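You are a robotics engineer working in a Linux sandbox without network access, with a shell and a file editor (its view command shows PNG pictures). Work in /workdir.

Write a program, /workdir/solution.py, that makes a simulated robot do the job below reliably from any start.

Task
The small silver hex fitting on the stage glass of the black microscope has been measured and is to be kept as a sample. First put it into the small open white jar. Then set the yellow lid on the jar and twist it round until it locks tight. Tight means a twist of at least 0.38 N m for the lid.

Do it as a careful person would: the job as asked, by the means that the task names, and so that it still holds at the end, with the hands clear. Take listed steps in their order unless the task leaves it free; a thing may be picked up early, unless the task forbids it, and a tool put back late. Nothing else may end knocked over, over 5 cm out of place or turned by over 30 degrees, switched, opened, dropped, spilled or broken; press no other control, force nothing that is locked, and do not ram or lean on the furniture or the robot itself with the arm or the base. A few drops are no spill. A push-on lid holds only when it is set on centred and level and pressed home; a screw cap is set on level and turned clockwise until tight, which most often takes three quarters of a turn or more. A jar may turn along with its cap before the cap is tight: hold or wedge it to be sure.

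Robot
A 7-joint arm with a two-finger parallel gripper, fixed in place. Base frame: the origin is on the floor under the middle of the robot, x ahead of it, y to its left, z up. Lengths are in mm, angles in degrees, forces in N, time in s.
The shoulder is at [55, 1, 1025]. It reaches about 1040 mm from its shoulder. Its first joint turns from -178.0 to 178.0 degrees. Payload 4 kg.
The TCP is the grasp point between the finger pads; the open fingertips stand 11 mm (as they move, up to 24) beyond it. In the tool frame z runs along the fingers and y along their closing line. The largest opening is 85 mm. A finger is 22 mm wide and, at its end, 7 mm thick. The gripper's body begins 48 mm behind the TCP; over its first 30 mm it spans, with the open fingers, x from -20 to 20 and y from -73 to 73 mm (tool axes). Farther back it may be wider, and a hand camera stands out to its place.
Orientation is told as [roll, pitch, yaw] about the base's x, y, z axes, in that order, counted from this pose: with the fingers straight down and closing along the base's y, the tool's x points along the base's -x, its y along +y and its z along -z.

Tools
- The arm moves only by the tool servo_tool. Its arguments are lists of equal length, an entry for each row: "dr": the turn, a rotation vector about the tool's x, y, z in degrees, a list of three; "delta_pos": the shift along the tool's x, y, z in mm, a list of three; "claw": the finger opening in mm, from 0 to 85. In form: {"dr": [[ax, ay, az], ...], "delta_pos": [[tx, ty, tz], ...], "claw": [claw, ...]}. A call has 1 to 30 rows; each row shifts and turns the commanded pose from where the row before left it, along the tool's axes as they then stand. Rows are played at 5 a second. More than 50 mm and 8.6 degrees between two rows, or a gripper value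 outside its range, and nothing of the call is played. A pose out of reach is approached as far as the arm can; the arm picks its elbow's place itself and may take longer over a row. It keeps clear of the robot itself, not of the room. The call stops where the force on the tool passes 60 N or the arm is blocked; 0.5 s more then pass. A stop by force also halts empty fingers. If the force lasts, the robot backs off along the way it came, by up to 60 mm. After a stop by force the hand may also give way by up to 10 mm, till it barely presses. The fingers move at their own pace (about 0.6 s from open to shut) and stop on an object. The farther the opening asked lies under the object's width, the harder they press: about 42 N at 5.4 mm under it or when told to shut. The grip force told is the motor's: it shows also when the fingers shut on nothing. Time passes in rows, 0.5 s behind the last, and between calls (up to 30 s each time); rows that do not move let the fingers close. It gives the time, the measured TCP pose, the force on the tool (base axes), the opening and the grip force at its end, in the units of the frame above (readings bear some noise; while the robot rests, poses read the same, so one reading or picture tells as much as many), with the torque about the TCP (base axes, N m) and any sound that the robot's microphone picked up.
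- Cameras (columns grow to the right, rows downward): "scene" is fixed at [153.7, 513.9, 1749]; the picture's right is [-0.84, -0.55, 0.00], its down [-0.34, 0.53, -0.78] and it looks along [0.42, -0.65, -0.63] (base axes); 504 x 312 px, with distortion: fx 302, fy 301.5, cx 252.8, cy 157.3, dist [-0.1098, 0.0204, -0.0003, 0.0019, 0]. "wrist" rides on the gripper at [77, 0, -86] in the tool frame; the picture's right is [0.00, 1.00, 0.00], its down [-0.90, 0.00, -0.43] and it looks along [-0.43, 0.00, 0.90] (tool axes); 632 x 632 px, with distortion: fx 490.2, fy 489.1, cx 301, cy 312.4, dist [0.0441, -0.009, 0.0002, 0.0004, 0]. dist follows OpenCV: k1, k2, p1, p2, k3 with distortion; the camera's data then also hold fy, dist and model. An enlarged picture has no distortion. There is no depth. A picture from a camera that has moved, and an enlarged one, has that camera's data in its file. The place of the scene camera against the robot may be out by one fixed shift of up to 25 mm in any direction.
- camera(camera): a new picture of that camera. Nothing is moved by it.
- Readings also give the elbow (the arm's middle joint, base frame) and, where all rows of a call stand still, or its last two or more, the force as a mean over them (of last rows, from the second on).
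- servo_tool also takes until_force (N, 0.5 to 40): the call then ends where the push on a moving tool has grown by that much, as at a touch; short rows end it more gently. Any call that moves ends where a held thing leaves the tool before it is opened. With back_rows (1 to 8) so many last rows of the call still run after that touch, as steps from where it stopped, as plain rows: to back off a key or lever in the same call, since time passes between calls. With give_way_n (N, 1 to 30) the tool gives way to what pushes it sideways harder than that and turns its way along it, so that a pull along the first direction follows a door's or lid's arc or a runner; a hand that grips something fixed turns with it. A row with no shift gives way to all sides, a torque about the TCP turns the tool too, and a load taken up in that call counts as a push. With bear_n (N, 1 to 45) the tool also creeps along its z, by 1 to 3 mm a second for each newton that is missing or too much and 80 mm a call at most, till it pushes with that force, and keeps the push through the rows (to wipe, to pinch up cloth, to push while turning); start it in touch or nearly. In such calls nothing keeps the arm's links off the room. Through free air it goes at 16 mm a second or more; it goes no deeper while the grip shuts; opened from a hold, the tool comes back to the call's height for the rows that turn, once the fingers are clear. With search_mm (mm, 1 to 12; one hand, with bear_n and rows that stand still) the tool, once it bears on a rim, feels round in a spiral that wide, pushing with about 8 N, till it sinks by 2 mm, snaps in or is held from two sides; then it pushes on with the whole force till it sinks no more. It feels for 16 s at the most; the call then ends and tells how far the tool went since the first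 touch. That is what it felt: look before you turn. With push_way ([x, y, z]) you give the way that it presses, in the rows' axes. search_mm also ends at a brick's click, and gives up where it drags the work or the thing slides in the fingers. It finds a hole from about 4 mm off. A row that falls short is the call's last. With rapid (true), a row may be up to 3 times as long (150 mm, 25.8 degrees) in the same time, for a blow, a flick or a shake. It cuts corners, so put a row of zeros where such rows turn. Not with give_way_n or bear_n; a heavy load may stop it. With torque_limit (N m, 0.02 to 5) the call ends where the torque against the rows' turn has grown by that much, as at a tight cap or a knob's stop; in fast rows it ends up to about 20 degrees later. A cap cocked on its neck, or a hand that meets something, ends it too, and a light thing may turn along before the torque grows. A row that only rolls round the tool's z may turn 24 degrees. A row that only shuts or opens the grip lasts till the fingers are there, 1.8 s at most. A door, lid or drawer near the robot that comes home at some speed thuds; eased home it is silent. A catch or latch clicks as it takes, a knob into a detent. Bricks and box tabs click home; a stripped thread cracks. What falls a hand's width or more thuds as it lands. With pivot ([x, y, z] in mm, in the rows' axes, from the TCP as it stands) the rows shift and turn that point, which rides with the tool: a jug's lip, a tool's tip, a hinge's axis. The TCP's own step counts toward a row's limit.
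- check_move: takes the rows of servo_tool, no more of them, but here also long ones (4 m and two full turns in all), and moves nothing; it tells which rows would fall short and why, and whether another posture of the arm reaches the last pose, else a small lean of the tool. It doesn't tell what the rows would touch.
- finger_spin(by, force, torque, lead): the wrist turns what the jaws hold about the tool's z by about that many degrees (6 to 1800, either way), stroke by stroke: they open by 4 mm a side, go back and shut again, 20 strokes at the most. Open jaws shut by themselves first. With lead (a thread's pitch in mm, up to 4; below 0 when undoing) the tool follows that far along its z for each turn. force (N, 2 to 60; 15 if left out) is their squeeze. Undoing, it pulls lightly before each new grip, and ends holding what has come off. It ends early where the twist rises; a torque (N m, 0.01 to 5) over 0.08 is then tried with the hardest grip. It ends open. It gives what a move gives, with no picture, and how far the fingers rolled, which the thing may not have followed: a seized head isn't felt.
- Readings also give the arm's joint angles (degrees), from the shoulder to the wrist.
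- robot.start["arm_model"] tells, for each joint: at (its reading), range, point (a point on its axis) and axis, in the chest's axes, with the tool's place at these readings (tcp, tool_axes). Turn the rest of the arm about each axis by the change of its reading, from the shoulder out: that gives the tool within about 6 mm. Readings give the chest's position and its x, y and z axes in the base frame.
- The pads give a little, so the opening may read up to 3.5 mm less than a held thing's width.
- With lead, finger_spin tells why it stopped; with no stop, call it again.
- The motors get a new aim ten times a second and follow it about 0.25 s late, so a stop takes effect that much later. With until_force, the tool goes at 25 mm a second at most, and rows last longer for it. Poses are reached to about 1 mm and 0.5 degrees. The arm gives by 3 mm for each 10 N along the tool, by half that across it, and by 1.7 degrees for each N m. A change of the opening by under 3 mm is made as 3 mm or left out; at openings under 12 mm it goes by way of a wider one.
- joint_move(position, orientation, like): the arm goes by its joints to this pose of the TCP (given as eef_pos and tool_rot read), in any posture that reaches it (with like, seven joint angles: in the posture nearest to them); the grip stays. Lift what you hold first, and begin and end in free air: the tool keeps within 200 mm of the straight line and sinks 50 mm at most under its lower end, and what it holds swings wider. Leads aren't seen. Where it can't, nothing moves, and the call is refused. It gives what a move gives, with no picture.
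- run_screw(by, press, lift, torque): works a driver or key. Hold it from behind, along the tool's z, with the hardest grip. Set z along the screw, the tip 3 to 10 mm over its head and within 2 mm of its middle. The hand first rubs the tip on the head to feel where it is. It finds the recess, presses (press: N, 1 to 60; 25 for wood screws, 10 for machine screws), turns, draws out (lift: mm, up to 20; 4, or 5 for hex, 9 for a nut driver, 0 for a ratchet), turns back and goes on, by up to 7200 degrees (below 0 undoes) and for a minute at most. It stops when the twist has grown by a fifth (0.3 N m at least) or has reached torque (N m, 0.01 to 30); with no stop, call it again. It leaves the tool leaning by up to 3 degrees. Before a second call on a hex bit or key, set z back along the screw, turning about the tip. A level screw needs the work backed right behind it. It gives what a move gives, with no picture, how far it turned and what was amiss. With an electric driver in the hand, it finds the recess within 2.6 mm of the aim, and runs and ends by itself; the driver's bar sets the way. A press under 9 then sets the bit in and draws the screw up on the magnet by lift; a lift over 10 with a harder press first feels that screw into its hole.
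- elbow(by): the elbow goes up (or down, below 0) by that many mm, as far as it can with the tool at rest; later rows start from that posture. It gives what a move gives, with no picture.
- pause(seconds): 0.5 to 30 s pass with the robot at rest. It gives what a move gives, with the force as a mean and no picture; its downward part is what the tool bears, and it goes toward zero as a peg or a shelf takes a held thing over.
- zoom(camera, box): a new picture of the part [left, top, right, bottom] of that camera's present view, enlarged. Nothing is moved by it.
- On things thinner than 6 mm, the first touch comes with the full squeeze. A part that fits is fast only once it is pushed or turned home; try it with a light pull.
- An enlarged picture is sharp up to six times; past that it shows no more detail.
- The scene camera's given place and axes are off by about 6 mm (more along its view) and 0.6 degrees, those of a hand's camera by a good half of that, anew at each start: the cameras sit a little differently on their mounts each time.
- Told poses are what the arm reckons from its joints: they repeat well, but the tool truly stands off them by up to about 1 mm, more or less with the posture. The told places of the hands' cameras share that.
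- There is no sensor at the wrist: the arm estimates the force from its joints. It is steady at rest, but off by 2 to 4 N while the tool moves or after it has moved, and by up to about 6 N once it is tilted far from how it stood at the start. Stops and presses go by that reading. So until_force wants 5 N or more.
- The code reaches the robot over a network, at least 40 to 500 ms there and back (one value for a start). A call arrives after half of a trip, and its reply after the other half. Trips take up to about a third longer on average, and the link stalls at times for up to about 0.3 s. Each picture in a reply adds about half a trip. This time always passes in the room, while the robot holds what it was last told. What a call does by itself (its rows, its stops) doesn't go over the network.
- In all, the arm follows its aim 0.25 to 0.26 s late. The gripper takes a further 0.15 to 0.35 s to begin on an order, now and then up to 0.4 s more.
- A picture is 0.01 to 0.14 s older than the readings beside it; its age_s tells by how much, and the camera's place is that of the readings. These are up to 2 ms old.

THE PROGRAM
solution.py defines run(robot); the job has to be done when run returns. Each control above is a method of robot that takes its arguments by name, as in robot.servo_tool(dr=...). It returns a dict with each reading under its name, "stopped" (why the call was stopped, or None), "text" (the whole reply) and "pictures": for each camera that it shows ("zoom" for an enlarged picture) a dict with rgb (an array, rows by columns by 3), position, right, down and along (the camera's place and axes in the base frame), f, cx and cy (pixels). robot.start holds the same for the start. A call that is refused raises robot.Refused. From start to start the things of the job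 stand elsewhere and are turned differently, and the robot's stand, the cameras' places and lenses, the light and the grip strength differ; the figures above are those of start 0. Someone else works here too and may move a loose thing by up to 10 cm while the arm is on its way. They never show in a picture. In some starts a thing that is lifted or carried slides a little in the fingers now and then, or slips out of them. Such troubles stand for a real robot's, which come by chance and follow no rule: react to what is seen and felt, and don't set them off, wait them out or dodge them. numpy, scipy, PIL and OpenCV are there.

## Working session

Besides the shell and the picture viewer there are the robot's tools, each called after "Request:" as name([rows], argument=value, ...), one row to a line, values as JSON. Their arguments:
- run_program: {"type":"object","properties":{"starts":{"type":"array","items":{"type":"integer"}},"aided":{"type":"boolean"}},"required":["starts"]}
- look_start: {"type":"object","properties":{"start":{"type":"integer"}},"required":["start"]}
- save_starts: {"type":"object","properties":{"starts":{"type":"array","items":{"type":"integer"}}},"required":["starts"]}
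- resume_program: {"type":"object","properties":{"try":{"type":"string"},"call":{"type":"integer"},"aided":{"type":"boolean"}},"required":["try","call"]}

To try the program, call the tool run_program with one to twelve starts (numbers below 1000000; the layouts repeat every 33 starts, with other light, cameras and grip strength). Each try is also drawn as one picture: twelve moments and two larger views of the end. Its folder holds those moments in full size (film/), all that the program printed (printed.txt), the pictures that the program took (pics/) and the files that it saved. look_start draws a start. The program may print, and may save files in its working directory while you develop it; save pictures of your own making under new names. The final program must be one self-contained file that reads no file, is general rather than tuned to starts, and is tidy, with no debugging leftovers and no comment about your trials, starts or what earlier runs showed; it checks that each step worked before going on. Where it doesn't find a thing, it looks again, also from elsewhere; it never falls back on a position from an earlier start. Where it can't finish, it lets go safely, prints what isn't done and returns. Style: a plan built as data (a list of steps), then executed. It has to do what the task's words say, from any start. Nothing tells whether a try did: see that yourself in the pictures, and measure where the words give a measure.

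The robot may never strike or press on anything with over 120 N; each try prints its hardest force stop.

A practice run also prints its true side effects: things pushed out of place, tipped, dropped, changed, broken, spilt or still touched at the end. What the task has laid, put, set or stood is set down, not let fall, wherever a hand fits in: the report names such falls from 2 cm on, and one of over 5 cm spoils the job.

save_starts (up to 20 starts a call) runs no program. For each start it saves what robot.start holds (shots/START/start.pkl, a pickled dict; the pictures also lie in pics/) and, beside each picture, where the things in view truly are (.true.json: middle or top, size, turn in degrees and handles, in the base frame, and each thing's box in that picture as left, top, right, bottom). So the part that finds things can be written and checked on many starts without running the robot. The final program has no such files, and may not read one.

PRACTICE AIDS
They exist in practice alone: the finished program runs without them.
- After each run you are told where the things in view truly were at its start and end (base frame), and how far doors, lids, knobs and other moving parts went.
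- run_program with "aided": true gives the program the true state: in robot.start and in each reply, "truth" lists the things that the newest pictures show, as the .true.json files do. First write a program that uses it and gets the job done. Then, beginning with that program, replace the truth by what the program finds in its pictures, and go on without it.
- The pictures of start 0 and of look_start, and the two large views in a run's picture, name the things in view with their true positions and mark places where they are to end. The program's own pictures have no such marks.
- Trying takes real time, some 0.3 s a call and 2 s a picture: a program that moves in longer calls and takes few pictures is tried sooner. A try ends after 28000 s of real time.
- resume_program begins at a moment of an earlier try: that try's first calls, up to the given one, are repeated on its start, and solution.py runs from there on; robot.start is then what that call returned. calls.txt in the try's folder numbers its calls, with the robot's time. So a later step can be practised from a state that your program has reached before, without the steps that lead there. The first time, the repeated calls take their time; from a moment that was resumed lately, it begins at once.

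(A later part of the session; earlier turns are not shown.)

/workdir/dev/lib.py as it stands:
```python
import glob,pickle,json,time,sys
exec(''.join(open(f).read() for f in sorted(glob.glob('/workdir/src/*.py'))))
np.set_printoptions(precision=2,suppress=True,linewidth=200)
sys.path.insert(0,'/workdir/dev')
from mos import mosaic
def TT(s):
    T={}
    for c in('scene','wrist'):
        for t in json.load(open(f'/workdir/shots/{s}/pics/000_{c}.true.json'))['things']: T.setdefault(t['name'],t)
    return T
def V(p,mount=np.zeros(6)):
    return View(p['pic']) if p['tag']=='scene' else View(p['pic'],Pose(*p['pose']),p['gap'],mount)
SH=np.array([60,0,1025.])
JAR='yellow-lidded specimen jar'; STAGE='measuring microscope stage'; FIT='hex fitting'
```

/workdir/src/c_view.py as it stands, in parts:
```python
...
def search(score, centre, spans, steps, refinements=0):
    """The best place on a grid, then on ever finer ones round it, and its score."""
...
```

```bash
cd /workdir; sed -n 300,462p src/d_job.py
```

```text
    def recover(self):
        """After a setback: ease the hand, note what it has lost, and get it clear."""
        self.arm.unload()
        self.arm.play([self.arm.pose] * 5)
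        if self.held and self.arm.gap < self.held.gap - 6:
            if self.jar is not None:
                self.lose("jar", self.jar)
            self.lose(self.held.name, self.thing.p)
            self.held = None
        if self.holds("jar"):
            self.let_go()
        self.back_off()

    def give_up(self):
        """Leave nothing in the hand, and the jar where it stood if that can be done."""
        with contextlib.suppress(Setback, self.robot.Refused):
            if self.held:
                self.put_aside()
            if self.carried and self.jar is not None:
                self.put_jar_back()
        self.recover()
        if self.held:
            self.let_go()

    # The jar

    def jar_in(self, view, near, reach):
        """The jar's place in a view, or None; notes whether the lid is on it."""
        for capped in (self.capped, not self.capped) if self.filled and not self.held else (self.capped,):
            found = (find_capped_jar if capped else find_jar)(view, near, reach)
            if found is not None:
                if self.capped and not capped:
                    self.lose("lid", found)
                self.capped, self.threaded = capped, self.threaded and capped
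                return found
        return None

    def locate_jar(self):
        self.jar = self.seek("jar", self.jar_in, self.places_to_look("jar", COUNTER_SPOTS))

    def spot_jar(self, view):
        """Update the jar's place from a near view; it is a setback if it is not about where it was. Its home is
        where it was first seen so, or where someone else has put it since."""
        found = self.jar_in(view, self.jar, 20)
        if found is None or apart(found, self.jar) > 15:
            self.lose("jar", self.jar)
            raise Setback("the jar is not where it was")
        self.jar = found
        if self.home is None or not self.carried and apart(found, self.home) > 45:
            x, y, _ = self.site.local(found)
            self.home = self.site.point(max(x, COUNTER_EDGE + 42), max(y, BESIDE_BASE), RIM_Z)

    def jar_hold(self, place, heading, tilt):
        """The poses for taking the jar by its top at this place, or leaving it there: above, behind, at it, lifted."""
        pose = hand_at(at(place, JAR_GRIP_Z), heading, tilt)
        return [withdrawn(pose, 60, 50), withdrawn(pose, 60), pose, shifted(pose, UP * LIFT)]

    def room_to_hold(self, place):
        """The merit of the best steep hold on a jar at this place."""
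        return max(self.merit(self.jar_hold(place, heading, JAR_TILTS[0]), 60) for heading in range(0, 360, 15))

    def room_to_turn(self, place):
        """The merit of turning the hand round and round above a jar at this place."""
        poses = [Pose(at(place, z), tool(self.azimuth(place) + turn))
                 for turn in range(0, 360, 30) for z in (982, 1030)]
        return min(self.merit(poses[:2], 62), (self.site.clearance(poses, 62).min() - 3) / 17)

    def jar_way(self, place, tilt):
        """Holds on the jar all along a low way to this place, round the base and the cases; or None."""
        start, end = self.site.local(self.jar), self.site.local(place)
        corners = [np.minimum(start[:2], BARE), np.minimum(end[:2], BARE)]
        if min(start[1], end[1]) < BEFORE_BASE:
            corners[1:1] = [(LANE_X, y) for _, y in corners]
        corners = [self.jar, *(self.site.point(x, y, RIM_Z) for x, y in corners), place]
        spots = [self.jar] + [spot for a, b in zip(corners, corners[1:])
                              for spot in np.linspace(a, b, int(np.ceil(apart(a, b) / 25)) + 1)[1:]] + [place]
        headings = np.arange(-180, 180, 6)
        holds = [[self.jar_hold(spot, self.site.yaw + heading, tilt) for heading in headings] for spot in spots]
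        merits = np.array([[self.merit(hold if k in (0, len(spots) - 1) else hold[-1:], 60) for hold in row]
                           for k, row in enumerate(holds)])
        turns = abs(wrap(headings[:, None] - headings))
        picks = cheapest_picks(np.where(merits > 0, (1 - merits) ** 2 + 0.0002 * abs(headings), np.inf),
                               np.where(turns <= 18, 0.004 * turns, np.inf))
        return picks and [row[pick] for row, pick in zip(holds, picks)]

    def carry_jar(self, places, tilts):
        """Take the jar and carry it until it hangs above the first of these places that it can be brought to."""
        way = next(filter(None, itertools.starmap(self.jar_way, itertools.product(places, tilts))), None)
        if way is None:
            raise Setback("there is no clear way for the jar")
        (above, behind, grasp, _), planned = way[0], self.jar
        self.arm.grip(60)
        self.go(above)
        self.spot_jar(self.look())
        self.arm.move(behind, until_force=10)
        self.spot_jar(self.look())
        self.arm.settle(shifted(grasp, self.jar - planned), until_force=10)
        self.take("jar", Pose(at(self.jar, JAR_GRIP_Z), np.eye(3)), 38, 50)
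        self.carried = True
        self.arm.move(shifted(self.arm.pose, UP * LIFT))
        self.arm.move(*(hold[-1] for hold in way[1:]))

    def lower_jar(self):
        touched = self.arm.feel(-UP * (LIFT + 10))
        self.check_hold()
        if not touched:
            raise Setback("the jar did not come to stand")

    def set_jar_down(self):
        self.lower_jar()
        self.jar = at(self.thing.p, RIM_Z)
        self.release()
        self.arm.move(withdrawn(self.arm.pose, 60))
        self.spot_jar(self.look())
        self.arm.move(shifted(self.arm.pose, UP * 50))

    def move_jar(self, places):
        self.carry_jar(places, JAR_TILTS)
        self.set_jar_down()

    def has_room(self):
        if self.threaded:
            return self.tight or self.site.local(self.jar)[1] < BEFORE_BASE or self.room_to_hold(self.jar) > 0.2
        back_from_edge = self.filled or self.site.local(self.jar)[0] > COUNTER_EDGE + 55
        return self.holds("jar") or back_from_edge and self.room_to_turn(self.jar) > 0.2

    def make_room(self):
        """Stand the jar where the hand can turn above it, well back from the counter's edge."""
        if self.held:
            self.put_aside()
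            return
        places = [self.site.point(x, y, RIM_Z) for x in range(-190, -60, 25) for y in range(260, 420, 25)]
        others = [other for other in self.others("jar") if other[2] < CLUTTER_Z]

        def worth(place):
            free = min([200] + [apart(point, other) for point in np.linspace(self.jar, place, 12) for other in others])
            return min(self.room_to_turn(place), (free - 55) / 60) - 0.001 * apart(place, self.jar)

        self.move_jar(sorted(places, key=worth, reverse=True)[:12:3])

    def mouth_plans(self, back, up):
        """Plans to bring what the hand holds to the jar's mouth, having seen that from so far behind and above."""
        for turn in range(-180, 180, 10):
            mouth = spun(standing(self.arm.pose, self.thing, self.jar), self.jar, turn)
            sight = drawn_back(mouth, back, up)
            overhang = max(0, COUNTER_EDGE + 70 - self.site.local(sight.p)[0])
            yield 0.003 * abs(turn) + 0.01 * overhang, [sight, shifted(mouth, UP * 30), mouth]

    def look_down_on_jar(self):
        """A picture of the jar from right above."""
        plans = []
        for turn in range(-150, 151, 15):
            pose = Pose(at(self.jar, CAP_GRIP_Z), tool(self.azimuth(self.jar) + turn))
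            plans.append((0.002 * abs(turn), [drawn_back(pose, 45, 47), shifted(pose, UP * 27), pose]))
        self.arm.grip(62)
        self.go(self.best(plans, 62)[0])
        view = self.look()
        self.spot_jar(view)
        return view

    # The fitting

    def fitting_in(self, view, near, reach):
```

```bash
cd /workdir; cat dev/l.sh; cat dev/st.py; cat dev/harness.py; sh dev/l.sh 078_start28 "." 170 | head -150
```

```text
# l.sh run [pattern]: compact log
f=$(ls -d /workdir/runs/*$1 | tail -1)/log.txt
grep -v " rest<" $f | sed -E 's/ q \[[^]]*\]//; s/stops so far: [0-9]+, the hardest at [0-9]+ N//; s/stopped in row [0-9]+: the force on the tool changed.*/TOUCH/; s/array//g; s/np.float64//; s/ +/ /g; s/\[ /[/g; s/(servo|joint) //; s/ \| / /' | grep -E "${2:-.}" | cut -c1-${3:-175}
# st.py: job(run, call) -> a Job in the logged state, with a robot that only prints
exec(open('/workdir/dev/lib.py').read())
def fancy(v):
    if isinstance(v, tuple): return Pose(*v[1:]) if v[0] == 'Pose' else Site(*v[1:]) if v[0] == 'Site' else Hold(*map(fancy, v[1:])) if v[0] == 'Hold' else tuple(map(fancy, v[1:]))
    return v
def job(run,call=None):
    S=pickle.load(open(glob.glob(f'/workdir/runs/*{run}')[-1]+'/states.pkl','rb')); st=S[max(S) if call is None else call]
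    class R: start=st['start']; Refused=KeyError
    j=Job(R()); j.arm.claw=st['claw']
    for k,v in st['job'].items(): setattr(j,k,fancy(v))
    return j


import pickle, sys, time, traceback
_run = run
ATTEMPTS = 9
def run(robot):
    sys.stdout = open('log.txt', 'w', buffering=1)
    np.set_printoptions(precision=1, suppress=True, linewidth=220)
    pics, T, G = [], {}, globals()
    short = {'hex fitting': 'fit', 'yellow-lidded specimen jar': 'jar', 'lid': 'lid'}
    def who(n=3):
        return '<'.join(f.name for f in traceback.extract_stack()[::-1] if f.name not in ('who', 'call', 'look', 'play', '<genexpr>', 'wrapped', 'run', '<module>', '_run_code', '_run_module_as_main'))[:70]
    def note(r):
        for t in r.get('truth') or []: T[t['name']] = t
    def truth(r):
        out = []
        d = {short[t['name']]: t for t in r.get('truth') or [] if t['name'] in short}
        for n, t in d.items(): out.append(f"{n}{[int(v) for v in t['centre']]}y{t.get('yaw'):.0f}t{t.get('tilt')}")
        if 'jar' in d and 'lid' in d and d['lid']['centre'][2] > 950: out.append(f"REL {wrap(d['lid']['yaw'] - d['jar']['yaw']):.0f}")
        return ' '.join(out)
    note(robot.start); print('start', truth(robot.start))
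    class Spy:
        start, Refused, n = robot.start, robot.Refused, 0
        def __getattr__(s, name):
            def call(**kw):
                Spy.n += 1
                try: r = getattr(robot, name)(**kw)
                except robot.Refused as e:
                    print(Spy.n, name, 'REFUSED', str(e)[:150], who()); raise
                if name == 'check_move':
                    if 'would fall short' in r: print(Spy.n, 'check_move SHORT', r['text'][:200].replace('\n', ' '), who())
                elif name == 'zoom': pass
                elif name == 'camera':
                    note(r); print(Spy.n, f'PIC {len(pics)}', who(), '|', truth(r))
                    pics.append(dict(tag=who(), pic=r['pictures'][kw['camera']], pose=tuple(job[0].arm.pose), truth=r.get('truth'), gap=job[0].arm.gap, mount=job[0].mount if job else None, finds=[], site=(job[0].site.origin, job[0].site.yaw) if job[0].site else None))
                else:
                    R = Rotation.from_euler('xyz', r['tool_rot'], degrees=True).as_matrix() @ TOOL_AT_ZERO
                    extra = [l for l in r['text'].split('\n') if l.split(':')[0] not in ('t', 'eef_pos', 'tool_rot', 'wrist_force', 'mean force', 'ft_torque', 'finger_gap', 'finger_force', 'joint angles', 'elbow', 'chest position', 'chest axes', "joints allow a turn about the tool's z of")]
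                    print(Spy.n, f"t{r['t']:.0f}", name[:5], '<'.join(who().split('<')[:3]), np.array(r['eef_pos']), f"h{heading_of(R):.1f} t{np.degrees(np.arccos(np.clip(-R[2,2],-1,1))):.1f} r{np.degrees(R[2,1]):.1f}", 'F', np.array(r['wrist_force']), 'Tz', r['ft_torque'][2], 'g', r['finger_gap'], r['finger_force'], 'q', np.round(r['joint angles']).astype(int), ' '.join(extra)[:130])
                return r
            return call
    def spy(name):
        f = G[name]
        def wrapped(view, *a):
            t = time.process_time(); r = f(view, *a); v = view[0] if isinstance(view, list) else view
            s = r if not isinstance(r, (Pose, Site)) else (r.origin, round(r.yaw, 1)) if isinstance(r, Site) else (r.p, 'axis', np.degrees(r.R[:2, 2]))
            print('   ', name, s, [round(float(x), 2) for x in getattr(v, 'debug', ())], f'{time.process_time() - t:.1f}s')
            if pics: pics[-1]['finds'].append((name, tuple(r) if isinstance(r, Pose) else (r.origin, r.yaw) if isinstance(r, Site) else r, [tuple(x) if isinstance(x, Pose) else x for x in a if not isinstance(x, Site)]))
            return r
        G[name] = wrapped
    for name in [n for n in G if n.startswith('find_') and n not in ('find_loose_lid', 'find_capped_jar')] + ['pick_out_fitting', 'mount_error', 'jar_shows', 'jar_is_filled']: spy(name)
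    job = []; init = Job.__init__
    def keep(self, r): init(self, r); job.append(self)
    Job.__init__ = keep
    def probe(self, *v):
        if 'truth' in robot.start and 'PROBES' in G:
            Spy.n += 1; print('# probe', np.array(v), truth(robot.camera(camera='wrist')))
        else: print('# probe', np.array(v))
    Job.probe = probe
    def plain(v):
        if isinstance(v, Pose): return ('Pose', v.p, v.R)
        if isinstance(v, Hold): return ('Hold',) + tuple(map(plain, v))
        if isinstance(v, Site): return ('Site', v.origin, v.yaw)
        if isinstance(v, dict): return v.copy()
        if isinstance(v, tuple): return ('tuple',) + tuple(map(plain, v))
        return v
    def fancy(v):
        if isinstance(v, tuple): return Pose(*v[1:]) if v[0] == 'Pose' else Site(*v[1:]) if v[0] == 'Site' else Hold(*map(fancy, v[1:])) if v[0] == 'Hold' else tuple(map(fancy, v[1:]))
        return v
    states = {}
    def marked(step):
        def action(j):
            print('STEP', step.name, 'call', Spy.n)
            states[Spy.n] = dict(step=step.name, job={k: plain(v) for k, v in j.__dict__.items() if k not in ('robot', 'arm', 'kinematics')}, claw=j.arm.claw,
                start={**{k: Spy.start[k] for k in ('arm_model', 'chest position')}, **{k: v for k, v in j.arm.reading.items() if k not in ('pictures', 'truth')}})
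            pickle.dump(states, open('states.pkl', 'wb'))
            step.action(j)
        return step._replace(action=action)
    PLAN[:] = map(marked, PLAN)
    if 'STATE' in G:
        import base64
        st = pickle.loads(base64.b64decode(STATE)); Spy.start = st['start']; Spy.n = st['n']
        def keep(self, r):
            init(self, r); job.append(self); self.arm.claw = st['claw']
            for k, v in st['job'].items(): setattr(self, k, fancy(v))
        Job.__init__ = keep
    try: _run(Spy())
    except Exception: traceback.print_exc(file=sys.stdout)
    finally: pickle.dump((pics, T), open('pics.pkl', 'wb'))
start fit[703, -147, 1155]y-53t0 jar[631, 134, 943]y81t0 lid[573, 220, 921]y-90t0
STEP find the microscope call 0
1 t1 move<find_microscope<action [369.2 41.2 1199.6] h180.0 t0.1 r-0.1 F [0.9 0. -1.2] Tz -0.07 g 85.1 0.1 
2 t10 swing<find_microscope<action [429.4 -90.2 1319. ] h-15.3 t64.8 r0.0 F [1.2 0.1 -1.7] Tz 0.12 g 85.1 0.0 
4 PIC 0 find_microscope<action fit[703, -147, 1155]y-53t0 jar[631, 134, 943]y81t0
 find_glass (([735.3, -204.3, 0. ]), (-0.4)) [0.74, 0.6, 0.1, 0.39] 0.7s
5 t13 swing<find_microscope<action [440.5 -102.6 1355.5] h-17.0 t72.1 r0.0 F [-0.1 0.1 -0.5] Tz 0.14 g 85.1 0.1 
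7 PIC 1 find_microscope<action fit[703, -147, 1155]y-53t0 jar[631, 134, 943]y81t0
 find_glass (([735.6, -203.4, 0. ]), (-0.9)) [0.78, 0.6, 0.09, 0.44] 0.5s
STEP survey the counter call 7
8 t19 swing<swing_to<go [488. 188.3 1153.3] h3.9 t50.1 r0.0 F [0.7 0.2 -0.2] Tz 0.12 g 85.1 0.2 
10 PIC 2 survey_counter<action fit[703, -147, 1155]y-53t0 jar[631, 134, 943]y81t0 lid[573, 220, 921]y-90t0
11 t23 swing<swing_to<go [584.4 239.5 1094.8] h-40.8 t34.9 r0.2 F [0.5 0.2 -0.7] Tz -0.08 g 85.1 0.1 
13 PIC 3 survey_counter<action fit[703, -147, 1155]y-53t0 jar[631, 134, 943]y81t0 lid[573, 220, 921]y-90t0
14 t30 swing<swing_to<go [640.3 201.2 1065.4] h19.0 t9.9 r-0.1 F [0.5 0.7 0. ] Tz -0.04 g 85.1 0.1 
16 PIC 4 survey_counter<action fit[703, -147, 1155]y-53t0 jar[631, 134, 943]y81t0 lid[573, 220, 921]y-90t0
17 t37 swing<swing_to<go [626. 168.4 1102.3] h78.9 t24.9 r0.0 F [0.1 0. -0.1] Tz 0.12 g 85.1 0.1 
19 PIC 5 survey_counter<action fit[703, -147, 1155]y-53t0 jar[631, 134, 943]y81t0 lid[573, 220, 921]y-90t0
20 t45 swing<swing_to<go [570.8 139.5 1069.6] h-29.6 t9.8 r0.2 F [0.7 0. -1.4] Tz 0.06 g 85.1 0.0 
21 t49 swing<swing_to<go [609.3 118. 1085.8] h-105.8 t9.9 r0.2 F [0.8 0.7 -0.1] Tz 0.1 g 85.1 0.0 
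23 PIC 6 survey_counter<action fit[703, -147, 1155]y-53t0 jar[631, 134, 943]y81t0 lid[573, 220, 921]y-90t0
 mount_error [-0.1 -3.5 -0.6 -0.1 0.3 0.1] [10.0, 1367.0, 0.26, -0.35, 0.44, -0.54, -0.35, 0.53] 2.7s
 find_lid None [0.45, 0.41] 0.1s
 find_jar [631.2 134.5 972. ] [0.8] 1.0s
 find_lid [573. 219.4 921.5] [0.8, 0.58] 0.1s
STEP find the fitting call 23
24 t59 swing<swing_to<go [571. 139.5 1240.6] h-29.8 t49.9 r-0.2 F [0.7 0. -1.1] Tz -0.01 g 85.1 0.1 
25 t61 swing<swing_to<go [641.6 -119.7 1241.2] h-41.8 t64.9 r0.0 F [-0.8 -0.9 -0.8] Tz 0.28 g 85.1 0.1 
27 PIC 7 seek<locate_fitting<action fit[703, -147, 1155]y-53t0 jar[631, 134, 943]y81t0
 find_glass (([738.4, -202.6, 0. ]), (0.1)) [0.69, 0.6, 0.22, 0.49] 0.5s
 pick_out_fitting (([702.8, -147.6, 1155. ]), 'axis', ([0., 0.])) [0.71] 1.2s
STEP take the fitting call 27
28 t67 grip<grasp_fitting<take_fitting [641.6 -119.6 1241.2] h-41.8 t64.9 r0.0 F [-0.7 -0.9 -0.9] Tz 0.27 g 38.5 0.1 
29 t69 swing<swing_to<go [675.1 -92.5 1200.7] h-62.8 t62.0 r-0.2 F [-0.2 -0.2 -1. ] Tz 0.23 g 38.5 0.0 
31 PIC 8 grasp_fitting<take_fitting<action fit[671, -107, 1155]y-50t0 jar[631, 134, 943]y81t0 lid[573, 220, 921]y-90t0
 find_fitting None [0.21, 99.0] 0.5s
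take the fitting: the fitting is not as it was
32 t73 recover [675.1 -92.4 1200.6] h-62.8 t61.9 r-0.2 F [-0.2 -0.3 -1.1] Tz 0.26 g 38.5 0.1 
STEP find the fitting call 32
33 t74 grip<look_down_on_jar<locate_fitting [675.1 -92.4 1200.6] h-62.8 t61.9 r-0.2 F [-0.3 -0.2 -1.1] Tz 0.25 g 62.5 0.0 
34 t77 swing<swing_to<go [567.4 137.6 1239.4] h-29.9 t50.1 r0.1 F [0.3 1.4 0.3] Tz -0.07 g 62.5 0.0 
35 t82 swing<swing_to<go [587.6 124.1 1029.7] h13.0 t0.4 r0.3 F [1. -0.2 -1.5] Tz -0.05 g 62.5 0.1 
37 PIC 9 look_down_on_jar<locate_fitting<action fit[671, -107, 1155]y-50t0 jar[631, 134, 943]y81t0 lid[573, 220, 921]y-90t0
 find_jar [630.7 133.9 972. ] [0.8] 0.1s
 jar_is_filled False [0.02] 0.0s
38 t84 grip<seek<locate_fitting [587.6 124.5 1030.3] h13.3 t0.2 r0.2 F [1.1 1.2 -0.3] Tz -0.06 g 85.1 0.0 
39 t90 swing<swing_to<go [567.9 137.4 1240.5] h-29.9 t50.0 r0.1 F [-0.1 0.9 0.4] Tz -0.1 g 85.1 0.0 
40 t92 swing<swing_to<go [646.1 -35.9 1241.1] h-62.9 t64.8 r-0.1 F [-0.4 1.1 -0.1] Tz 0.02 g 85.1 0.1 
42 PIC 10 seek<locate_fitting<action fit[671, -107, 1155]y-50t0 jar[631, 134, 943]y81t0 lid[573, 220, 921]y-90t0
 find_glass (([740.9, -201.9, 0. ]), (-0.8)) [0.62, 0.59, 0.22, 0.52] 0.5s
 pick_out_fitting (([670.8, -107.1, 1155. ]), 'axis', ([0., 0.])) [0.73] 0.7s
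STEP take the fitting call 42
43 t97 grip<grasp_fitting<take_fitting [646.1 -35.6 1241.5] h-62.8 t64.8 r-0.1 F [-0.4 0.9 -0.2] Tz 0.02 g 37.6 0.0 
44 t98 swing<swing_to<go [639.8 -53.9 1200.7] h-59.9 t62.1 r-0.2 F [-0.2 0.4 -0.6] Tz 0.08 g 37.6 0.0 
46 PIC 11 grasp_fitting<take_fitting<action fit[671, -107, 1155]y-50t0 jar[631, 134, 943]y81t0 lid[573, 220, 921]y-90t0
 find_fitting (([670.8, -107.1, 1155. ]), 'axis', ([0., 0.])) [0.74, 0.0] 0.5s
47 t102 move<grasp_fitting<take_fitting [650.8 -73.1 1189. ] h-60.0 t62.1 r0.3 F [-1.7 -1.2 -0.7] Tz 0.18 g 37.6 0.2 
48 t104 move<settle<grasp_fitting [664.1 -95.5 1175. ] h-60.1 t62.0 r-0.1 F [0. -0.7 0.6] Tz 0.13 g 37.6 0.0 
49 t105 grip<take<grasp_fitting [664.1 -95.3 1175. ] h-60.1 t62.0 r-0.1 F [-0.4 -0.8 0.7] Tz 0.13 g 20.0 44.8 
50 t106 move<grasp_fitting<take_fitting [665.1 -95.8 1180.2] h-59.8 t61.9 r-0.0 F [-1.2 -0.7 -1.6] Tz 0.33 g 20.0 45.0 
51 t107 move<grasp_fitting<take_fitting [642.2 -57. 1204.1] h-59.7 t62.0 r-0.0 F [-0.7 -0.4 -1.6] Tz 0.27 g 8.4 2.3 
STEP put the fitting into the jar call 51
52 t108 move<go<bottle_fitting [642.3 -57.2 1203.7] h-59.7 t62.0 r-0.0 F [-0.7 -0.4 -1.6] Tz 0.28 g 0.0 36.4 stopped in row 1: the held thing left the tool; the commanded
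put the fitting into the jar: the arm did not get there (stopped in row 1: the held thing left the tool; the commanded pose is now the measured one)
53 t110 recover [642.3 -57.2 1203.8] h-59.7 t62.0 r-0.0 F [-0.7 -0.4 -1.5] Tz 0.27 g 0.0 36.1 
STEP find the jar call 53
54 t111 grip<seek<locate_jar [642.3 -57.2 1203.7] h-59.7 t62.0 r-0.0 F [-0.7 -0.3 -1.6] Tz 0.26 g 85.1 0.1 
55 t113 swing<swing_to<go [573. -39.8 1239.9] h-49.7 t50.2 r-0.3 F [-1. 0.1 -1.3] Tz 0.11 g 85.1 0.1 
56 t117 swing<swing_to<go [627.6 134.6 1075.8] h-11.8 t15.0 r-0.1 F [0.7 0.9 -0.7] Tz -0.24 g 85.1 0.1 
58 PIC 12 seek<locate_jar<action fit[648, -79, 1155]y-56t0 jar[631, 134, 943]y81t0 lid[573, 220, 921]y-90t0
 find_jar [631.4 133.7 972. ] [0.79] 0.5s
STEP find the fitting call 58
59 t120 grip<look_down_on_jar<locate_fitting [627.7 134.4 1076. ] h-11.7 t15.0 r-0.2 F [0.9 0.9 -0.8] Tz -0.24 g 62.5 0.0 
60 t122 swing<swing_to<go [587.7 122.9 1029.7] h13.3 t0.2 r-0.2 F [0.3 -0.3 -0.4] Tz 0.04 g 62.5 0.2 
62 PIC 13 look_down_on_jar<locate_fitting<action fit[648, -79, 1155]y-56t0 jar[631, 134, 943]y81t0 lid[573, 220, 921]y-90t0
 find_jar [630.7 133.9 972. ] [0.8] 0.1s
 jar_is_filled False [0.02] 0.0s
63 t125 grip<seek<locate_fitting [587.8 122.9 1030. ] h13.3 t0.2 r-0.2 F [0.4 -0.3 -0.4] Tz 0.06 g 85.1 0.0 
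64 t127 swing<swing_to<go [575.2 139.9 1070.2] h15.3 t10.0 r0.1 F [2. 0.4 0.7] Tz 0.15 g 85.1 0.1 
65 t133 swing<swing_to<go [538.7 -129. 1241.3] h28.2 t65.1 r-0.1 F [0.7 2.3 0. ] Tz -0.06 g 85.1 0.0 
67 PIC 14 seek<locate_fitting<action fit[648, -79, 1155]y-56t0 jar[631, 134, 943]y81t0
 find_glass None [-0.08, 0.05] 0.5s
 pick_out_fitting (([647.7, -79.2, 1155. ]), 'axis', ([0., 0.])) [0.65] 0.7s
STEP take the fitting call 67
68 t138 grip<grasp_fitting<take_fitting [538.6 -128.5 1241.3] h28.2 t65.1 r-0.1 F [0.7 2.3 -0.2] Tz -0.06 g 37.6 0.1 
69 t143 swing<swing_to<go [477.7 -48.6 1103.8] h-5.3 t13.0 r-7.7 F [0.3 0.5 -1.2] Tz 0.23 g 37.6 0.1 
70 t148 swing<swing_to<go [572.7 -39.4 1239.8] h-49.3 t50.0 r-0.1 F [0.4 -0.3 -0.9] Tz 0.1 g 37.6 0.1 
71 t150 swing<swing_to<go [614.6 -27. 1200.8] h-57.8 t61.8 r0.1 F [-0.8 0.6 -0.4] Tz 0.24 g 37.6 0.0 
73 PIC 15 grasp_fitting<take_fitting<action fit[648, -79, 1155]y-56t0 jar[631, 134, 943]y81t0 lid[573, 220, 921]y-90t0
 find_fitting (([648. , -78.9, 1155. ]), 'axis', ([0., 0.])) [0.68, 0.0] 0.5s
74 t154 move<grasp_fitting<take_fitting [627.1 -45.4 1188.3] h-57.7 t62.3 r-0.0 F [-0.2 0. -0.3] Tz 0.24 g 37.6 0.0 
75 t156 move<settle<grasp_fitting [640.2 -68. 1175.6] h-57.3 t61.8 r0.1 F [-1.1 -1. -0.2] Tz 0.31 g 37.6 0.0 
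76 t157 grip<take<grasp_fitting [640.9 -66.9 1175.7] h-57.3 t61.8 r0.0 F [0.2 -0.2 0.3] Tz 0.05 g 20.5 44.9 
77 t158 move<grasp_fitting<take_fitting [640.7 -68.5 1179.9] h-57.8 t62.1 r-0.0 F [-0.5 -1.2 0.1] Tz 0.16 g 20.5 0.1 
78 t159 move<grasp_fitting<take_fitting [617.3 -30.9 1203.5] h-57.7 t62.2 r-0.0 F [-1.9 0.3 -0.5] Tz 0.25 g 20.5 45.2 
STEP put the fitting into the jar call 78
79 t161 move<go<bottle_fitting [630.7 73.7 1204.7] h-40.6 t62.0 r0.2 F [-0.3 0.9 0.1] Tz 0.04 g 0.0 36.4 heard: thud stopped in row 4: the held thing left the tool; the c
put the fitting into the jar: the arm did not get there (stopped in row 4: the held thing left the tool; the commanded pose is now the measured one)
80 t163 recover [630.7 73.7 1204.8] h-40.5 t61.9 r0.1 F [0.9 1.5 0.2] Tz -0.07 g 0.0 35.4 heard: thud, thud
STEP find the jar call 80
81 t164 grip<seek<locate_jar [630.7 73.7 1204.7] h-40.5 t61.9 r0.1 F [0.9 1.5 0.2] Tz -0.08 g 84.7 0.0 
82 t168 swing<swing_to<go [629. 136.4 1076.6] h-51.7 t15.1 r0.1 F [0. -0.7 -1.1] Tz -0.05 g 84.7 0.0 
84 PIC 16 seek<locate_jar<action fit[221, -148, 12]y-13t99 jar[631, 134, 943]y81t0 lid[573, 220, 921]y-90t0
 find_jar [630.6 134.2 972. ] [0.79] 0.5s
STEP find the fitting call 84
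85 t172 grip<look_down_on_jar<locate_fitting [629.2 136.3 1076.3] h-51.7 t15.2 r0.1 F [0.1 -0.6 -1.2] Tz -0.05 g 62.0 0.1 
86 t176 swing<swing_to<go [586.9 123.9 1030.1] h13.1 t0.1 r0.1 F [0.1 1. -0.3] Tz 0.0 g 62.0 0.0 
88 PIC 17 look_down_on_jar<locate_fitting<action fit[221, -148, 12]y-13t99 jar[631, 134, 943]y81t0 lid[573, 220, 921]y-90t0
 find_jar [630.7 133.8 972. ] [0.8] 0.1s
 jar_is_filled False [0.02] 0.0s
89 t179 grip<seek<locate_fitting [587. 124. 1030.1] h13.1 t0.1 r0.1 F [0.1 1. -0.4] Tz 0.0 g 84.7 0.0 
90 t183 swing<swing_to<go [639.5 67. 1076.1] h-48.4 t15.1 r-0.0 F [-0.8 -0.5 -0.3] Tz 0.09 g 84.7 0.0 
92 PIC 18 seek<locate_fitting<action fit[221, -148, 12]y-13t99 jar[631, 134, 943]y81t0 lid[573, 220, 921]y-90t0
 pick_out_fitting None [0.35] 8.1s
93 t196 swing<swing_to<go [575.6 140.4 1240.2] h-29.8 t50.1 r0.0 F [-0.9 -0.1 -0.4] Tz 0.12 g 84.7 0.1 
94 t199 swing<swing_to<go [646.8 -118.9 1241.8] h-41.6 t65.0 r-0.0 F [-0.4 0.3 0.4] Tz 0.02 g 84.7 0.0 
96 PIC 19 seek<locate_fitting<action fit[221, -148, 12]y-13t99 jar[631, 134, 943]y81t0
 find_glass (([738., -201., 0.]), (0.0)) [0.69, 0.6, 0.26, 0.47] 0.5s
 pick_out_fitting None [0.35] 7.9s
97 t212 swing<swing_to<go [567.7 139.8 1239.7] h-29.9 t50.3 r-0.1 F [1.2 -1.1 -0.8] Tz 0.13 g 84.7 0.1 
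98 t215 swing<swing_to<go [632.5 100.5 1075.5] h-15.0 t15.0 r0.3 F [0.4 1.4 -0.2] Tz -0.05 g 84.7 0.1 
100 PIC 20 seek<locate_fitting<action fit[221, -148, 12]y-13t99 jar[631, 134, 943]y81t0 lid[573, 220, 921]y-90t0
 pick_out_fitting None [0.35] 8.0s
101 t228 swing<swing_to<go [398.1 138.8 1070.3] h22.2 t10.2 r-0.1 F [1.5 -0.2 -1.3] Tz -0.05 g 84.7 0.0 
102 t231 swing<swing_to<go [539.9 -117.5 1075.5] h-38.9 t15.1 r-0.2 F [1. 0.3 -0.5] Tz -0.07 g 84.7 0.0 
104 PIC 21 seek<locate_fitting<action fit[221, -148, 12]y-13t99 jar[631, 134, 943]y81t0 lid[573, 220, 921]y-90t0
 pick_out_fitting None [0.35] 8.2s
105 t243 swing<swing_to<go [397.5 -40.8 1070.2] h-51.8 t10.1 r-0.2 F [0.4 -0.9 -0.2] Tz 0.03 g 84.7 0.0 
106 t246 swing<swing_to<go [635.2 279.2 1075.4] h15.9 t14.8 r0.1 F [0. 0.2 -0.6] Tz 0.03 g 84.7 0.0 
108 PIC 22 seek<locate_fitting<action fit[221, -148, 12]y-13t99 jar[631, 134, 943]y81t0 lid[573, 220, 921]y-90t0
 pick_out_fitting None [0.35] 7.6s
109 t258 swing<swing_to<go [749.9 105. 1065.1] h-18.2 t34.9 r0.0 F [0.5 -0.6 -0.2] Tz 0.08 g 84.7 0.2 
111 PIC 23 seek<locate_fitting<action fit[221, -148, 12]y-13t99 jar[631, 134, 943]y81t0 lid[573, 220, 921]y-90t0
 pick_out_fitting None [0.35] 7.2s
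112 t271 swing<swing_to<go [567.3 139.4 1070.2] h-29.6 t10.2 r0.0 F [1.3 0.7 0. ] Tz 0.06 g 84.7 0.2 
113 t275 swing<swing_to<go [397.8 -240.8 1070. ] h-35.5 t10.1 r-0.3 F [0. 0. 0.3] Tz -0.09 g 84.7 0.1 
114 t279 swing<swing_to<go [480.9 -330.1 1065.1] h0.4 t35.1 r-0.3 F [0.4 0.6 -0.1] Tz -0.02 g 84.7 0.1 
116 PIC 24 seek<locate_fitting<action fit[221, -148, 12]y-13t99 jar[631, 134, 943]y81t0
 pick_out_fitting None [0.35] 6.8s
117 t290 swing<swing_to<go [441. -330.4 1122.8] h0.4 t35.1 r-0.2 F [0.1 0.6 -0.1] Tz -0.07 g 84.7 0.0 
118 t294 swing<swing_to<go [397.9 -41.4 1070.1] h-6.8 t9.8 r-0.1 F [0.6 0.3 0.5] Tz -0.03 g 84.7 0.1 
119 t297 swing<swing_to<go [612. 74.8 1072.4] h-18.5 t25.0 r0.1 F [0.4 -0.2 -1.7] Tz 0.09 g 84.7 0.1 
121 PIC 25 seek<locate_fitting<action fit[221, -148, 12]y-13t99 jar[631, 134, 943]y81t0 lid[573, 220, 921]y-90t0
 pick_out_fitting None [0.35] 7.2s
122 t310 swing<swing_to<go [567.9 139.2 1240. ] h15.4 t50.1 r0.2 F [0.5 0.4 -0.2] Tz 0.04 g 84.7 0.0 
123 t313 swing<swing_to<go [616. -24.6 1193.6] h16.7 t44.7 r-4.8 F [1.9 1.5 -1.2] Tz 0.15 g 84.7 0.1 
124 t316 swing<swing_to<go [621.3 -242.2 1241. ] h18.6 t65.0 r-0.1 F [1. -1.2 -0.4] Tz 0.39 g 84.7 0.1 
126 PIC 26 seek<locate_fitting<action fit[221, -148, 12]y-13t99 jar[631, 134, 943]y81t0
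 find_glass (([738.2, -201.9, 0. ]), (-0.2)) [0.9, 0.6, 0.08, 0.45] 0.5s
 pick_out_fitting None [0.35] 8.1s
```

```bash
cd /workdir; cat > dev/slips.py <<'E'
import glob,re,sys
import numpy as np
for f in sorted(glob.glob('runs/*/log.txt')):
    L=open(f).read().split('\n'); site=None; step=''
    for i,l in enumerate(L):
        m=re.search(r'find_glass \(array\(\[\s*([-\d.]+),\s*([-\d.]+).*\), (?:np.float64\()?([-\d.]+)',l)
        if m: site=[float(x) for x in m.groups()]
        if l.startswith('STEP'): step=l[5:].split(' call')[0]
        if 'left the tool' in l and site:
            p=[float(x) for x in re.search(r'\[([^\]]*)\]',l).group(1).split()]
            name='fit' if 'fitting' in step else 'lid' if 'lid' in step else 'jar'
            nxt=None
            for k in L[i:]:
                m=re.search(name+r'\[(-?\d+), (-?\d+), (-?\d+)\]y\S+?t(\d+)',k)
                if m: nxt=[float(x) for x in m.groups()]; break
            def loc(p):
                a=np.radians(site[2]); d=np.array(p[:2])-site[:2]
                return [int(d@(np.cos(a),np.sin(a))),int(d@(-np.sin(a),np.cos(a))),int(p[2])]
            print(f.split('/')[1][-12:],name,step[:22].ljust(22),loc(p),'->',nxt and loc(nxt),nxt and int(nxt[3]))
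E
python dev/slips.py | tail -70
```

```text
032_start5 jar wedge the jar          [-84, 236, 993] -> None NoneTraceback (most recent call last):
  File "/workdir/dev/slips.py", line 10, in <module>
    p=[float(x) for x in re.search(r'\[([^\]]*)\]',l).group(1).split()]
                         ^^^^^^^^^^^^^^^^^^^^^^^^^^^^^^^^^^
AttributeError: 'NoneType' object has no attribute 'group'
```

```bash
cd /workdir; sh dev/l.sh 078_start31 "." 170 | sed -n 28,130p | grep -v "^ find_glass"
```

```text
26 PIC 7 seek<locate_fitting<action fit[620, -166, 1155]y-71t0 jar[469, 227, 943]y124t0
 pick_out_fitting (([619.9, -165.7, 1155. ]), 'axis', ([0., 0.])) [0.69] 2.1s
STEP take the fitting call 26
27 t63 grip<grasp_fitting<take_fitting [550.1 -113.4 1241.6] h-44.2 t65.0 r-0.1 F [1.5 2.3 1.6] Tz -0.29 g 38.4 0.0 
28 t65 swing<swing_to<go [595.5 -109.5 1200.7] h-66.6 t62.1 r-0.1 F [1. 2.7 1.5] Tz -0.31 g 38.4 0.1 
30 PIC 8 grasp_fitting<take_fitting<action fit[620, -166, 1155]y-71t0 jar[469, 227, 943]y124t0
 find_fitting (([619.9, -166.2, 1155. ]), 'axis', ([0., 0.])) [0.73, 0.0] 0.6s
31 t68 move<grasp_fitting<take_fitting [603.9 -129.6 1188. ] h-66.5 t62.2 r-0.1 F [1.6 1.5 0.8] Tz -0.12 g 38.4 0.2 
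32 t70 move<settle<grasp_fitting [614.4 -154.5 1175.7] h-66.5 t61.8 r0.2 F [0. 2.1 1.1] Tz 0.09 g 38.4 0.0 
33 t72 grip<take<grasp_fitting [614.7 -154.2 1175.8] h-66.6 t61.8 r0.2 F [0.4 1.7 1.1] Tz 0.13 g 20.0 38.9 
34 t72 move<grasp_fitting<take_fitting [614.7 -154.2 1180. ] h-66.5 t61.7 r0.1 F [0.2 0.8 0.1] Tz 0.02 g 20.0 39.2 
35 t74 move<grasp_fitting<take_fitting [596.8 -112.9 1203.1] h-66.6 t61.7 r0.2 F [0.9 1.7 -0.2] Tz -0.15 g 20.0 38.7 
STEP put the fitting into the jar call 35
36 t76 move<go<bottle_fitting [572.3 -36.4 1203.7] h-39.2 t50.3 r6.0 F [0.4 1.2 -0.6] Tz -0.03 g 0.0 31.2 stopped in row 5: the held thing left the tool; the commanded po
put the fitting into the jar: the arm did not get there (stopped in row 5: the held thing left the tool; the commanded pose is now the measured one)
37 t77 recover [572.3 -36.5 1203.7] h-39.3 t50.2 r5.9 F [0.3 0.8 -0.3] Tz -0.02 g 0.0 31.5 
STEP find the jar call 37
38 t79 grip<seek<locate_jar [572.3 -36.4 1203.7] h-39.3 t50.2 r5.9 F [0.3 1. -0.5] Tz -0.04 g 85.1 0.1 
39 t80 swing<swing_to<go [533.4 1.8 1248.9] h-39.3 t50.3 r5.8 F [-0.5 0.9 0.3] Tz -0.04 g 85.1 0.0 
40 t83 swing<swing_to<go [465.5 226.9 1075.6] h4.0 t15.1 r0.0 F [0.6 1.1 1.1] Tz -0.06 g 85.1 0.1 
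42 PIC 9 seek<locate_jar<action fit[627, -74, 1152]y-79t99 jar[469, 227, 943]y124t0 lid[450, 325, 921]y-90t0
 find_jar [468.1 227.4 972. ] [0.78] 0.5s
STEP find the fitting call 42
43 t86 grip<look_down_on_jar<locate_fitting [465.9 226.6 1075.5] h3.9 t15.1 r-0.1 F [0.4 1.2 0.9] Tz -0.01 g 62.4 0.0 
44 t89 swing<swing_to<go [429. 205.5 1029.8] h29.1 t0.1 r-0.0 F [-0.4 1.5 1.3] Tz 0.18 g 62.4 0.0 
46 PIC 10 look_down_on_jar<locate_fitting<action fit[627, -74, 1152]y-79t99 jar[419, 252, 943]y118t0 lid[450, 325, 921]y-90t0
 find_jar None [0.1] 0.1s
find the fitting: the jar is not where it was
47 t92 recover [429.1 205.6 1029.8] h29.1 t0.1 r-0.0 F [-0.4 1.7 1.2] Tz 0.18 g 62.4 0.2 
STEP find the jar call 47
48 t93 grip<seek<locate_jar [429.1 205.6 1029.8] h29.1 t0.1 r-0.0 F [-0.4 1.9 1.2] Tz 0.17 g 85.1 0.0 
49 t99 swing<swing_to<go [466.6 229.6 1076.2] h-50.8 t15.0 r0.0 F [-2.5 1.8 -0.5] Tz 0.08 g 85.1 0.0 
51 PIC 11 seek<locate_jar<action fit[627, -74, 1152]y-79t99 jar[419, 252, 943]y118t0 lid[450, 325, 921]y-90t0
 find_jar [419. 252.1 972. ] [0.78] 0.6s
STEP make room round the jar call 51
52 t103 grip<carry_jar<move_jar [466.5 229.6 1076.2] h-50.7 t15.0 r0.0 F [-2.4 1.6 -0.7] Tz 0.07 g 60.5 0.0 
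53 t106 swing<swing_to<go [381.4 252.5 1084. ] h0.5 t29.8 r0.2 F [0.6 2. 0.5] Tz -0.09 g 60.5 0.0 
55 PIC 12 carry_jar<move_jar<make_room<action fit[627, -74, 1152]y-79t99 jar[419, 252, 943]y118t0 lid[450, 325, 921]y-90t0
 find_jar [418.2 252.3 972. ] [0.79] 0.1s
56 t110 move<carry_jar<move_jar [381.9 252. 1034.8] h0.3 t30.2 r0.1 F [0.1 1.5 0.6] Tz 0.01 g 60.5 0.0 
58 PIC 13 carry_jar<move_jar<make_room<action fit[627, -74, 1152]y-79t99 jar[419, 252, 943]y118t0 lid[450, 325, 921]y-90t0
 find_jar [418.7 252.5 972. ] [0.72] 0.1s
59 t114 move<settle<carry_jar [411.8 252.1 982.3] h-0.0 t30.1 r-0.3 F [0.9 2.1 -0.1] Tz -0.09 g 60.5 0.0 
60 t116 grip<take<carry_jar [411.8 252.1 982.4] h-0.0 t30.1 r-0.3 F [0.7 1.8 0.3] Tz -0.05 g 41.6 38.6 
61 t117 move<carry_jar<move_jar [412.2 252.5 994.7] h-0.0 t30.1 r-0.3 F [0.9 1.7 -0.1] Tz 0.06 g 41.6 39.1 
62 t118 move<carry_jar<move_jar [440. 207.1 994.4] h0.5 t30.0 r-0.1 F [-0.8 1.3 -0.2] Tz -0.06 g 41.6 38.7 
63 t121 feel<lower_jar<set_jar_down [439.4 207.4 982.5] h0.5 t30.0 r-0.1 F [0.6 1.3 2.1] Tz -0.05 g 41.6 38.9 TOUCH
64 t122 grip<release<set_jar_down [439.4 207.4 982.5] h0.4 t30.0 r-0.1 F [0.5 1.2 1.5] Tz -0.04 g 56.3 0.0 
65 t124 move<set_jar_down<move_jar [409.5 207. 1034.7] h0.3 t29.9 r0.0 F [1.4 2.8 -0.6] Tz -0.1 g 56.3 0.1 
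67 PIC 14 set_jar_down<move_jar<make_room<action fit[627, -74, 1152]y-79t99 jar[447, 207, 943]y118t0 lid[450, 325, 921]y-90t0
 find_jar [446. 207.6 972. ] [0.73] 0.1s
68 t126 move<set_jar_down<move_jar [410. 207.1 1084.8] h0.3 t29.9 r0.0 F [0.8 1.8 -1. ] Tz -0.12 g 56.3 0.1 
STEP find the fitting call 68
69 t127 grip<look_down_on_jar<locate_fitting [410. 207.2 1084.7] h0.3 t29.9 r0.0 F [0.7 1.8 -1.2] Tz -0.12 g 62.4 0.0 
70 t131 swing<swing_to<go [406.2 186.1 1030.1] h28.0 t0.1 r0.0 F [-0.3 2. 1.5] Tz 0.07 g 62.4 0.0 
72 PIC 15 look_down_on_jar<locate_fitting<action fit[627, -74, 1152]y-79t99 jar[447, 207, 943]y118t0 lid[450, 325, 921]y-90t0
 find_jar [446.2 207.4 972. ] [0.78] 0.1s
 jar_is_filled False [0.02] 0.0s
73 t134 grip<seek<locate_fitting [406.2 186.1 1030.3] h28.5 t0.1 r0.0 F [0. 2. 1.5] Tz 0.26 g 85.1 0.0 
74 t140 swing<swing_to<go [504.9 59.1 1241.5] h-54.7 t65.0 r0.3 F [1.1 1. 0.4] Tz -0.12 g 85.1 0.0 
76 PIC 16 seek<locate_fitting<action fit[627, -74, 1152]y-79t99 jar[447, 207, 943]y118t0 lid[450, 325, 921]y-90t0
 pick_out_fitting (([626.9, -74.6, 1152.2]), 'axis', ([56. , 7.9])) [0.61] 0.7s
STEP shift the fitting to where it can be taken call 76
77 t144 grip<grasp_fitting<shift_fitting [505.1 59.1 1241.3] h-54.8 t65.1 r-0.0 F [0.3 1.5 0.8] Tz -0.15 g 50.4 0.0 
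78 t146 swing<swing_to<go [617.3 -9.2 1188.9] h-81.8 t75.0 r0.3 F [-0.4 1.5 2.3] Tz -0.03 g 50.4 0.0 
80 PIC 17 grasp_fitting<shift_fitting<action fit[627, -74, 1152]y-79t99 jar[447, 207, 943]y118t0
 find_fitting (([626.9, -73.5, 1152.2]), 'axis', ([55.4, 11.8])) [0.63, 99.0] 0.4s
81 t149 move<grasp_fitting<shift_fitting [618.1 -32.3 1182.6] h-77.6 t75.2 r-0.1 F [2.5 0.9 2.1] Tz -0.37 g 50.4 0.0 
82 t151 move<settle<grasp_fitting [624. -59.6 1175. ] h-77.7 t74.7 r-0.1 F [1.6 0.9 2.4] Tz -0.17 g 50.4 0.0 
83 t153 grip<take<grasp_fitting [624.1 -59.8 1175.1] h-77.6 t74.7 r-0.1 F [1.6 0.8 2.6] Tz -0.27 g 30.4 39.2 
84 t154 move<grasp_fitting<shift_fitting [623.4 -60.3 1180.6] h-77.7 t75.1 r-0.1 F [2.6 1. -0.4] Tz -0.22 g 30.4 38.5 
85 t155 move<grasp_fitting<shift_fitting [613.6 -12.6 1193.3] h-77.7 t75.2 r-0.1 F [0.5 2.1 1.3] Tz -0.23 g 30.4 38.8 
shift the fitting to where it can be taken: there is no room for the hand
86 t156 recover [613.6 -12.8 1193.2] h-77.7 t75.1 r-0.1 F [0.4 2. 1.1] Tz -0.2 g 30.4 38.8 
STEP put the fitting into the jar call 86
87 t165 move<go<bottle_fitting [428.7 112. 1160.4] h103.7 t6.5 r-4.1 F [0.6 2. -1.4] Tz 0.13 g 30.1 38.5 
88 t170 move<go<bottle_fitting [476.3 133.1 1008. ] h129.4 t92.7 r-56.6 F [2.4 1.7 -0.1] Tz -0.39 g 30.1 38.5 
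90 PIC 18 bottle_fitting<action fit[504, 138, 1012]y-48t5 jar[498, 241, 941]y-44t103 lid[450, 325, 921]y-90t0
 find_jar None [0.0] 0.0s
put the fitting into the jar: the jar is not where it was
91 t172 recover [476.4 132.9 1008.2] h129.5 t92.7 r-56.6 F [2.2 1.7 0. ] Tz -0.36 g 30.1 38.6 
92 t174 back_off<recover [476.5 132.6 1038.1] h128.4 t93.0 r-56.5 F [1.2 1.9 0.2] Tz -0.23 g 30.1 38.4 
STEP find the jar call 92
find the jar: there is no room for the hand
93 t176 recover [476.6 132.6 1038. ] h128.4 t93.0 r-56.5 F [1.1 1.9 -0.1] Tz -0.21 g 30.1 37.7 
94 t178 back_off<recover [476.6 132.1 1068.7] h129.0 t92.9 r-56.5 F [0.6 1.6 -1.5] Tz -0.08 g 30.1 38.0 
STEP find the jar call 94
find the jar: there is no room for the hand
95 t179 recover [476.7 131.9 1068.6] h128.4 t93.0 r-56.5 F [0.8 1.9 -1.5] Tz -0.14 g 30.1 38.2 
STEP find the jar call 95
find the jar: there is no room for the hand
96 t181 recover [476.7 131.9 1068.6] h128.4 t93.0 r-56.5 F [0.7 1.7 -1.4] Tz -0.11 g 30.1 37.7 
STEP find the jar call 96
find the jar: there is no room for the hand
97 t182 recover [476.7 131.9 1068.6] h128.4 t93.0 r-56.5 F [0.8 1.7 -1.4] Tz -0.11 g 30.1 38.2 
STEP find the jar call 97
find the jar: there is no room for the hand
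98 t184 recover [476.7 131.9 1068.6] h128.4 t93.0 r-56.5 F [0.7 1.7 -1.4] Tz -0.11 g 30.1 38.5 
STEP find the jar call 98
find the jar: there is no room for the hand
99 t186 recover [476.7 131.9 1068.6] h128.4 t93.0 r-56.5 F [0.8 1.8 -1.7] Tz -0.14 g 30.1 38.8 
```

```bash
cd /workdir; sed -i "s/if 'left the tool' in l and site:/if 'left the tool' in l and site and '[' in l:/" dev/slips.py; python dev/slips.py | tail -70
```

```text
032_start5 jar wedge the jar          [-84, 236, 993] -> None None
044_start4 jar make room round the ja [-98, 375, 994] -> None None
065_start4 jar make room round the ja [-98, 396, 993] -> [-60, 383, 943] 0
065_start5 fit put the fitting into t [-125, 405, 1045] -> [-90, 263, 926] 99
066_start12 fit put the fitting into t [-163, -41, 1238] -> [-179, 13, 926] 99
066_start2 fit put the fitting into t [-77, 33, 1195] -> [-66, 16, 1155] 0
067_start4 jar make room round the ja [-121, 385, 995] -> [-61, 398, 943] 0
067_start4 fit put the fitting into t [-133, 274, 1082] -> [-143, 296, 929] 1
068_start2 jar wedge the jar          [-212, 200, 996] -> [-179, 205, 943] 0
068_start5 jar make room round the ja [-93, 362, 995] -> [-96, 444, 943] 0
071_start8 fit put the fitting into t [-66, 383, 1135] -> [-72, 267, 926] 99
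071_start8 fit shift the fitting to w [-141, 297, 1030] -> [-152, 256, 926] 99
071_start8 fit put the fitting into t [-125, 300, 1055] -> [-15, 186, 926] 99
071_start8 fit shift the fitting to w [-9, 256, 964] -> [-14, 251, 926] 99
074_start12 fit take the fitting       [-34, -63, 1200] -> [-7, -51, 1155] 0
074_start14 jar make room round the ja [-70, 339, 997] -> [-56, 347, 943] 0
074_start14 fit put the fitting into t [-32, 317, 1194] -> [-21, 302, 929] 0
074_start14 fit shift the fitting to w [-20, 302, 1006] -> [-29, 282, 929] 0
074_start14 fit shift the fitting to w [-29, 282, 998] -> [-54, 249, 926] 99
075_start14 fit take the fitting       [-6, 86, 1205] -> [7, 65, 1155] 0
075_start14 jar wedge the jar          [-193, 317, 994] -> [-134, 327, 943] 0
075_start17 jar wedge the jar          [-212, 343, 995] -> [-187, 381, 943] 0
075_start17 jar wedge the jar          [-186, 49, 1001] -> [-167, 52, 943] 0
075_start18 fit put the fitting into t [-12, 200, 1200] -> [9, 117, 1155] 0
077_start26 fit put the fitting into t [-26, 289, 1204] -> [30, 287, 926] 99
077_start26 fit put the fitting into t [-191, 244, 1127] -> [-85, 373, 926] 99
077_start26 fit shift the fitting to w [-86, 356, 994] -> [-111, 383, 926] 99
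077_start26 fit put the fitting into t [-124, 332, 1040] -> [-235, 152, 926] 99
078_start28 fit put the fitting into t [-100, 143, 1203] -> [-94, 121, 1155] 0
078_start28 fit put the fitting into t [-114, 274, 1204] -> [-520, 46, 12] 99
078_start30 fit put the fitting into t [-30, 309, 1204] -> [93, 202, 929] 0
078_start30 fit take the fitting       [74, 258, 978] -> [124, 260, 926] 99
078_start30 fit shift the fitting to w [96, 288, 989] -> [92, 250, 929] 0
078_start31 fit put the fitting into t [-65, 165, 1203] -> [-10, 127, 1152] 99
```

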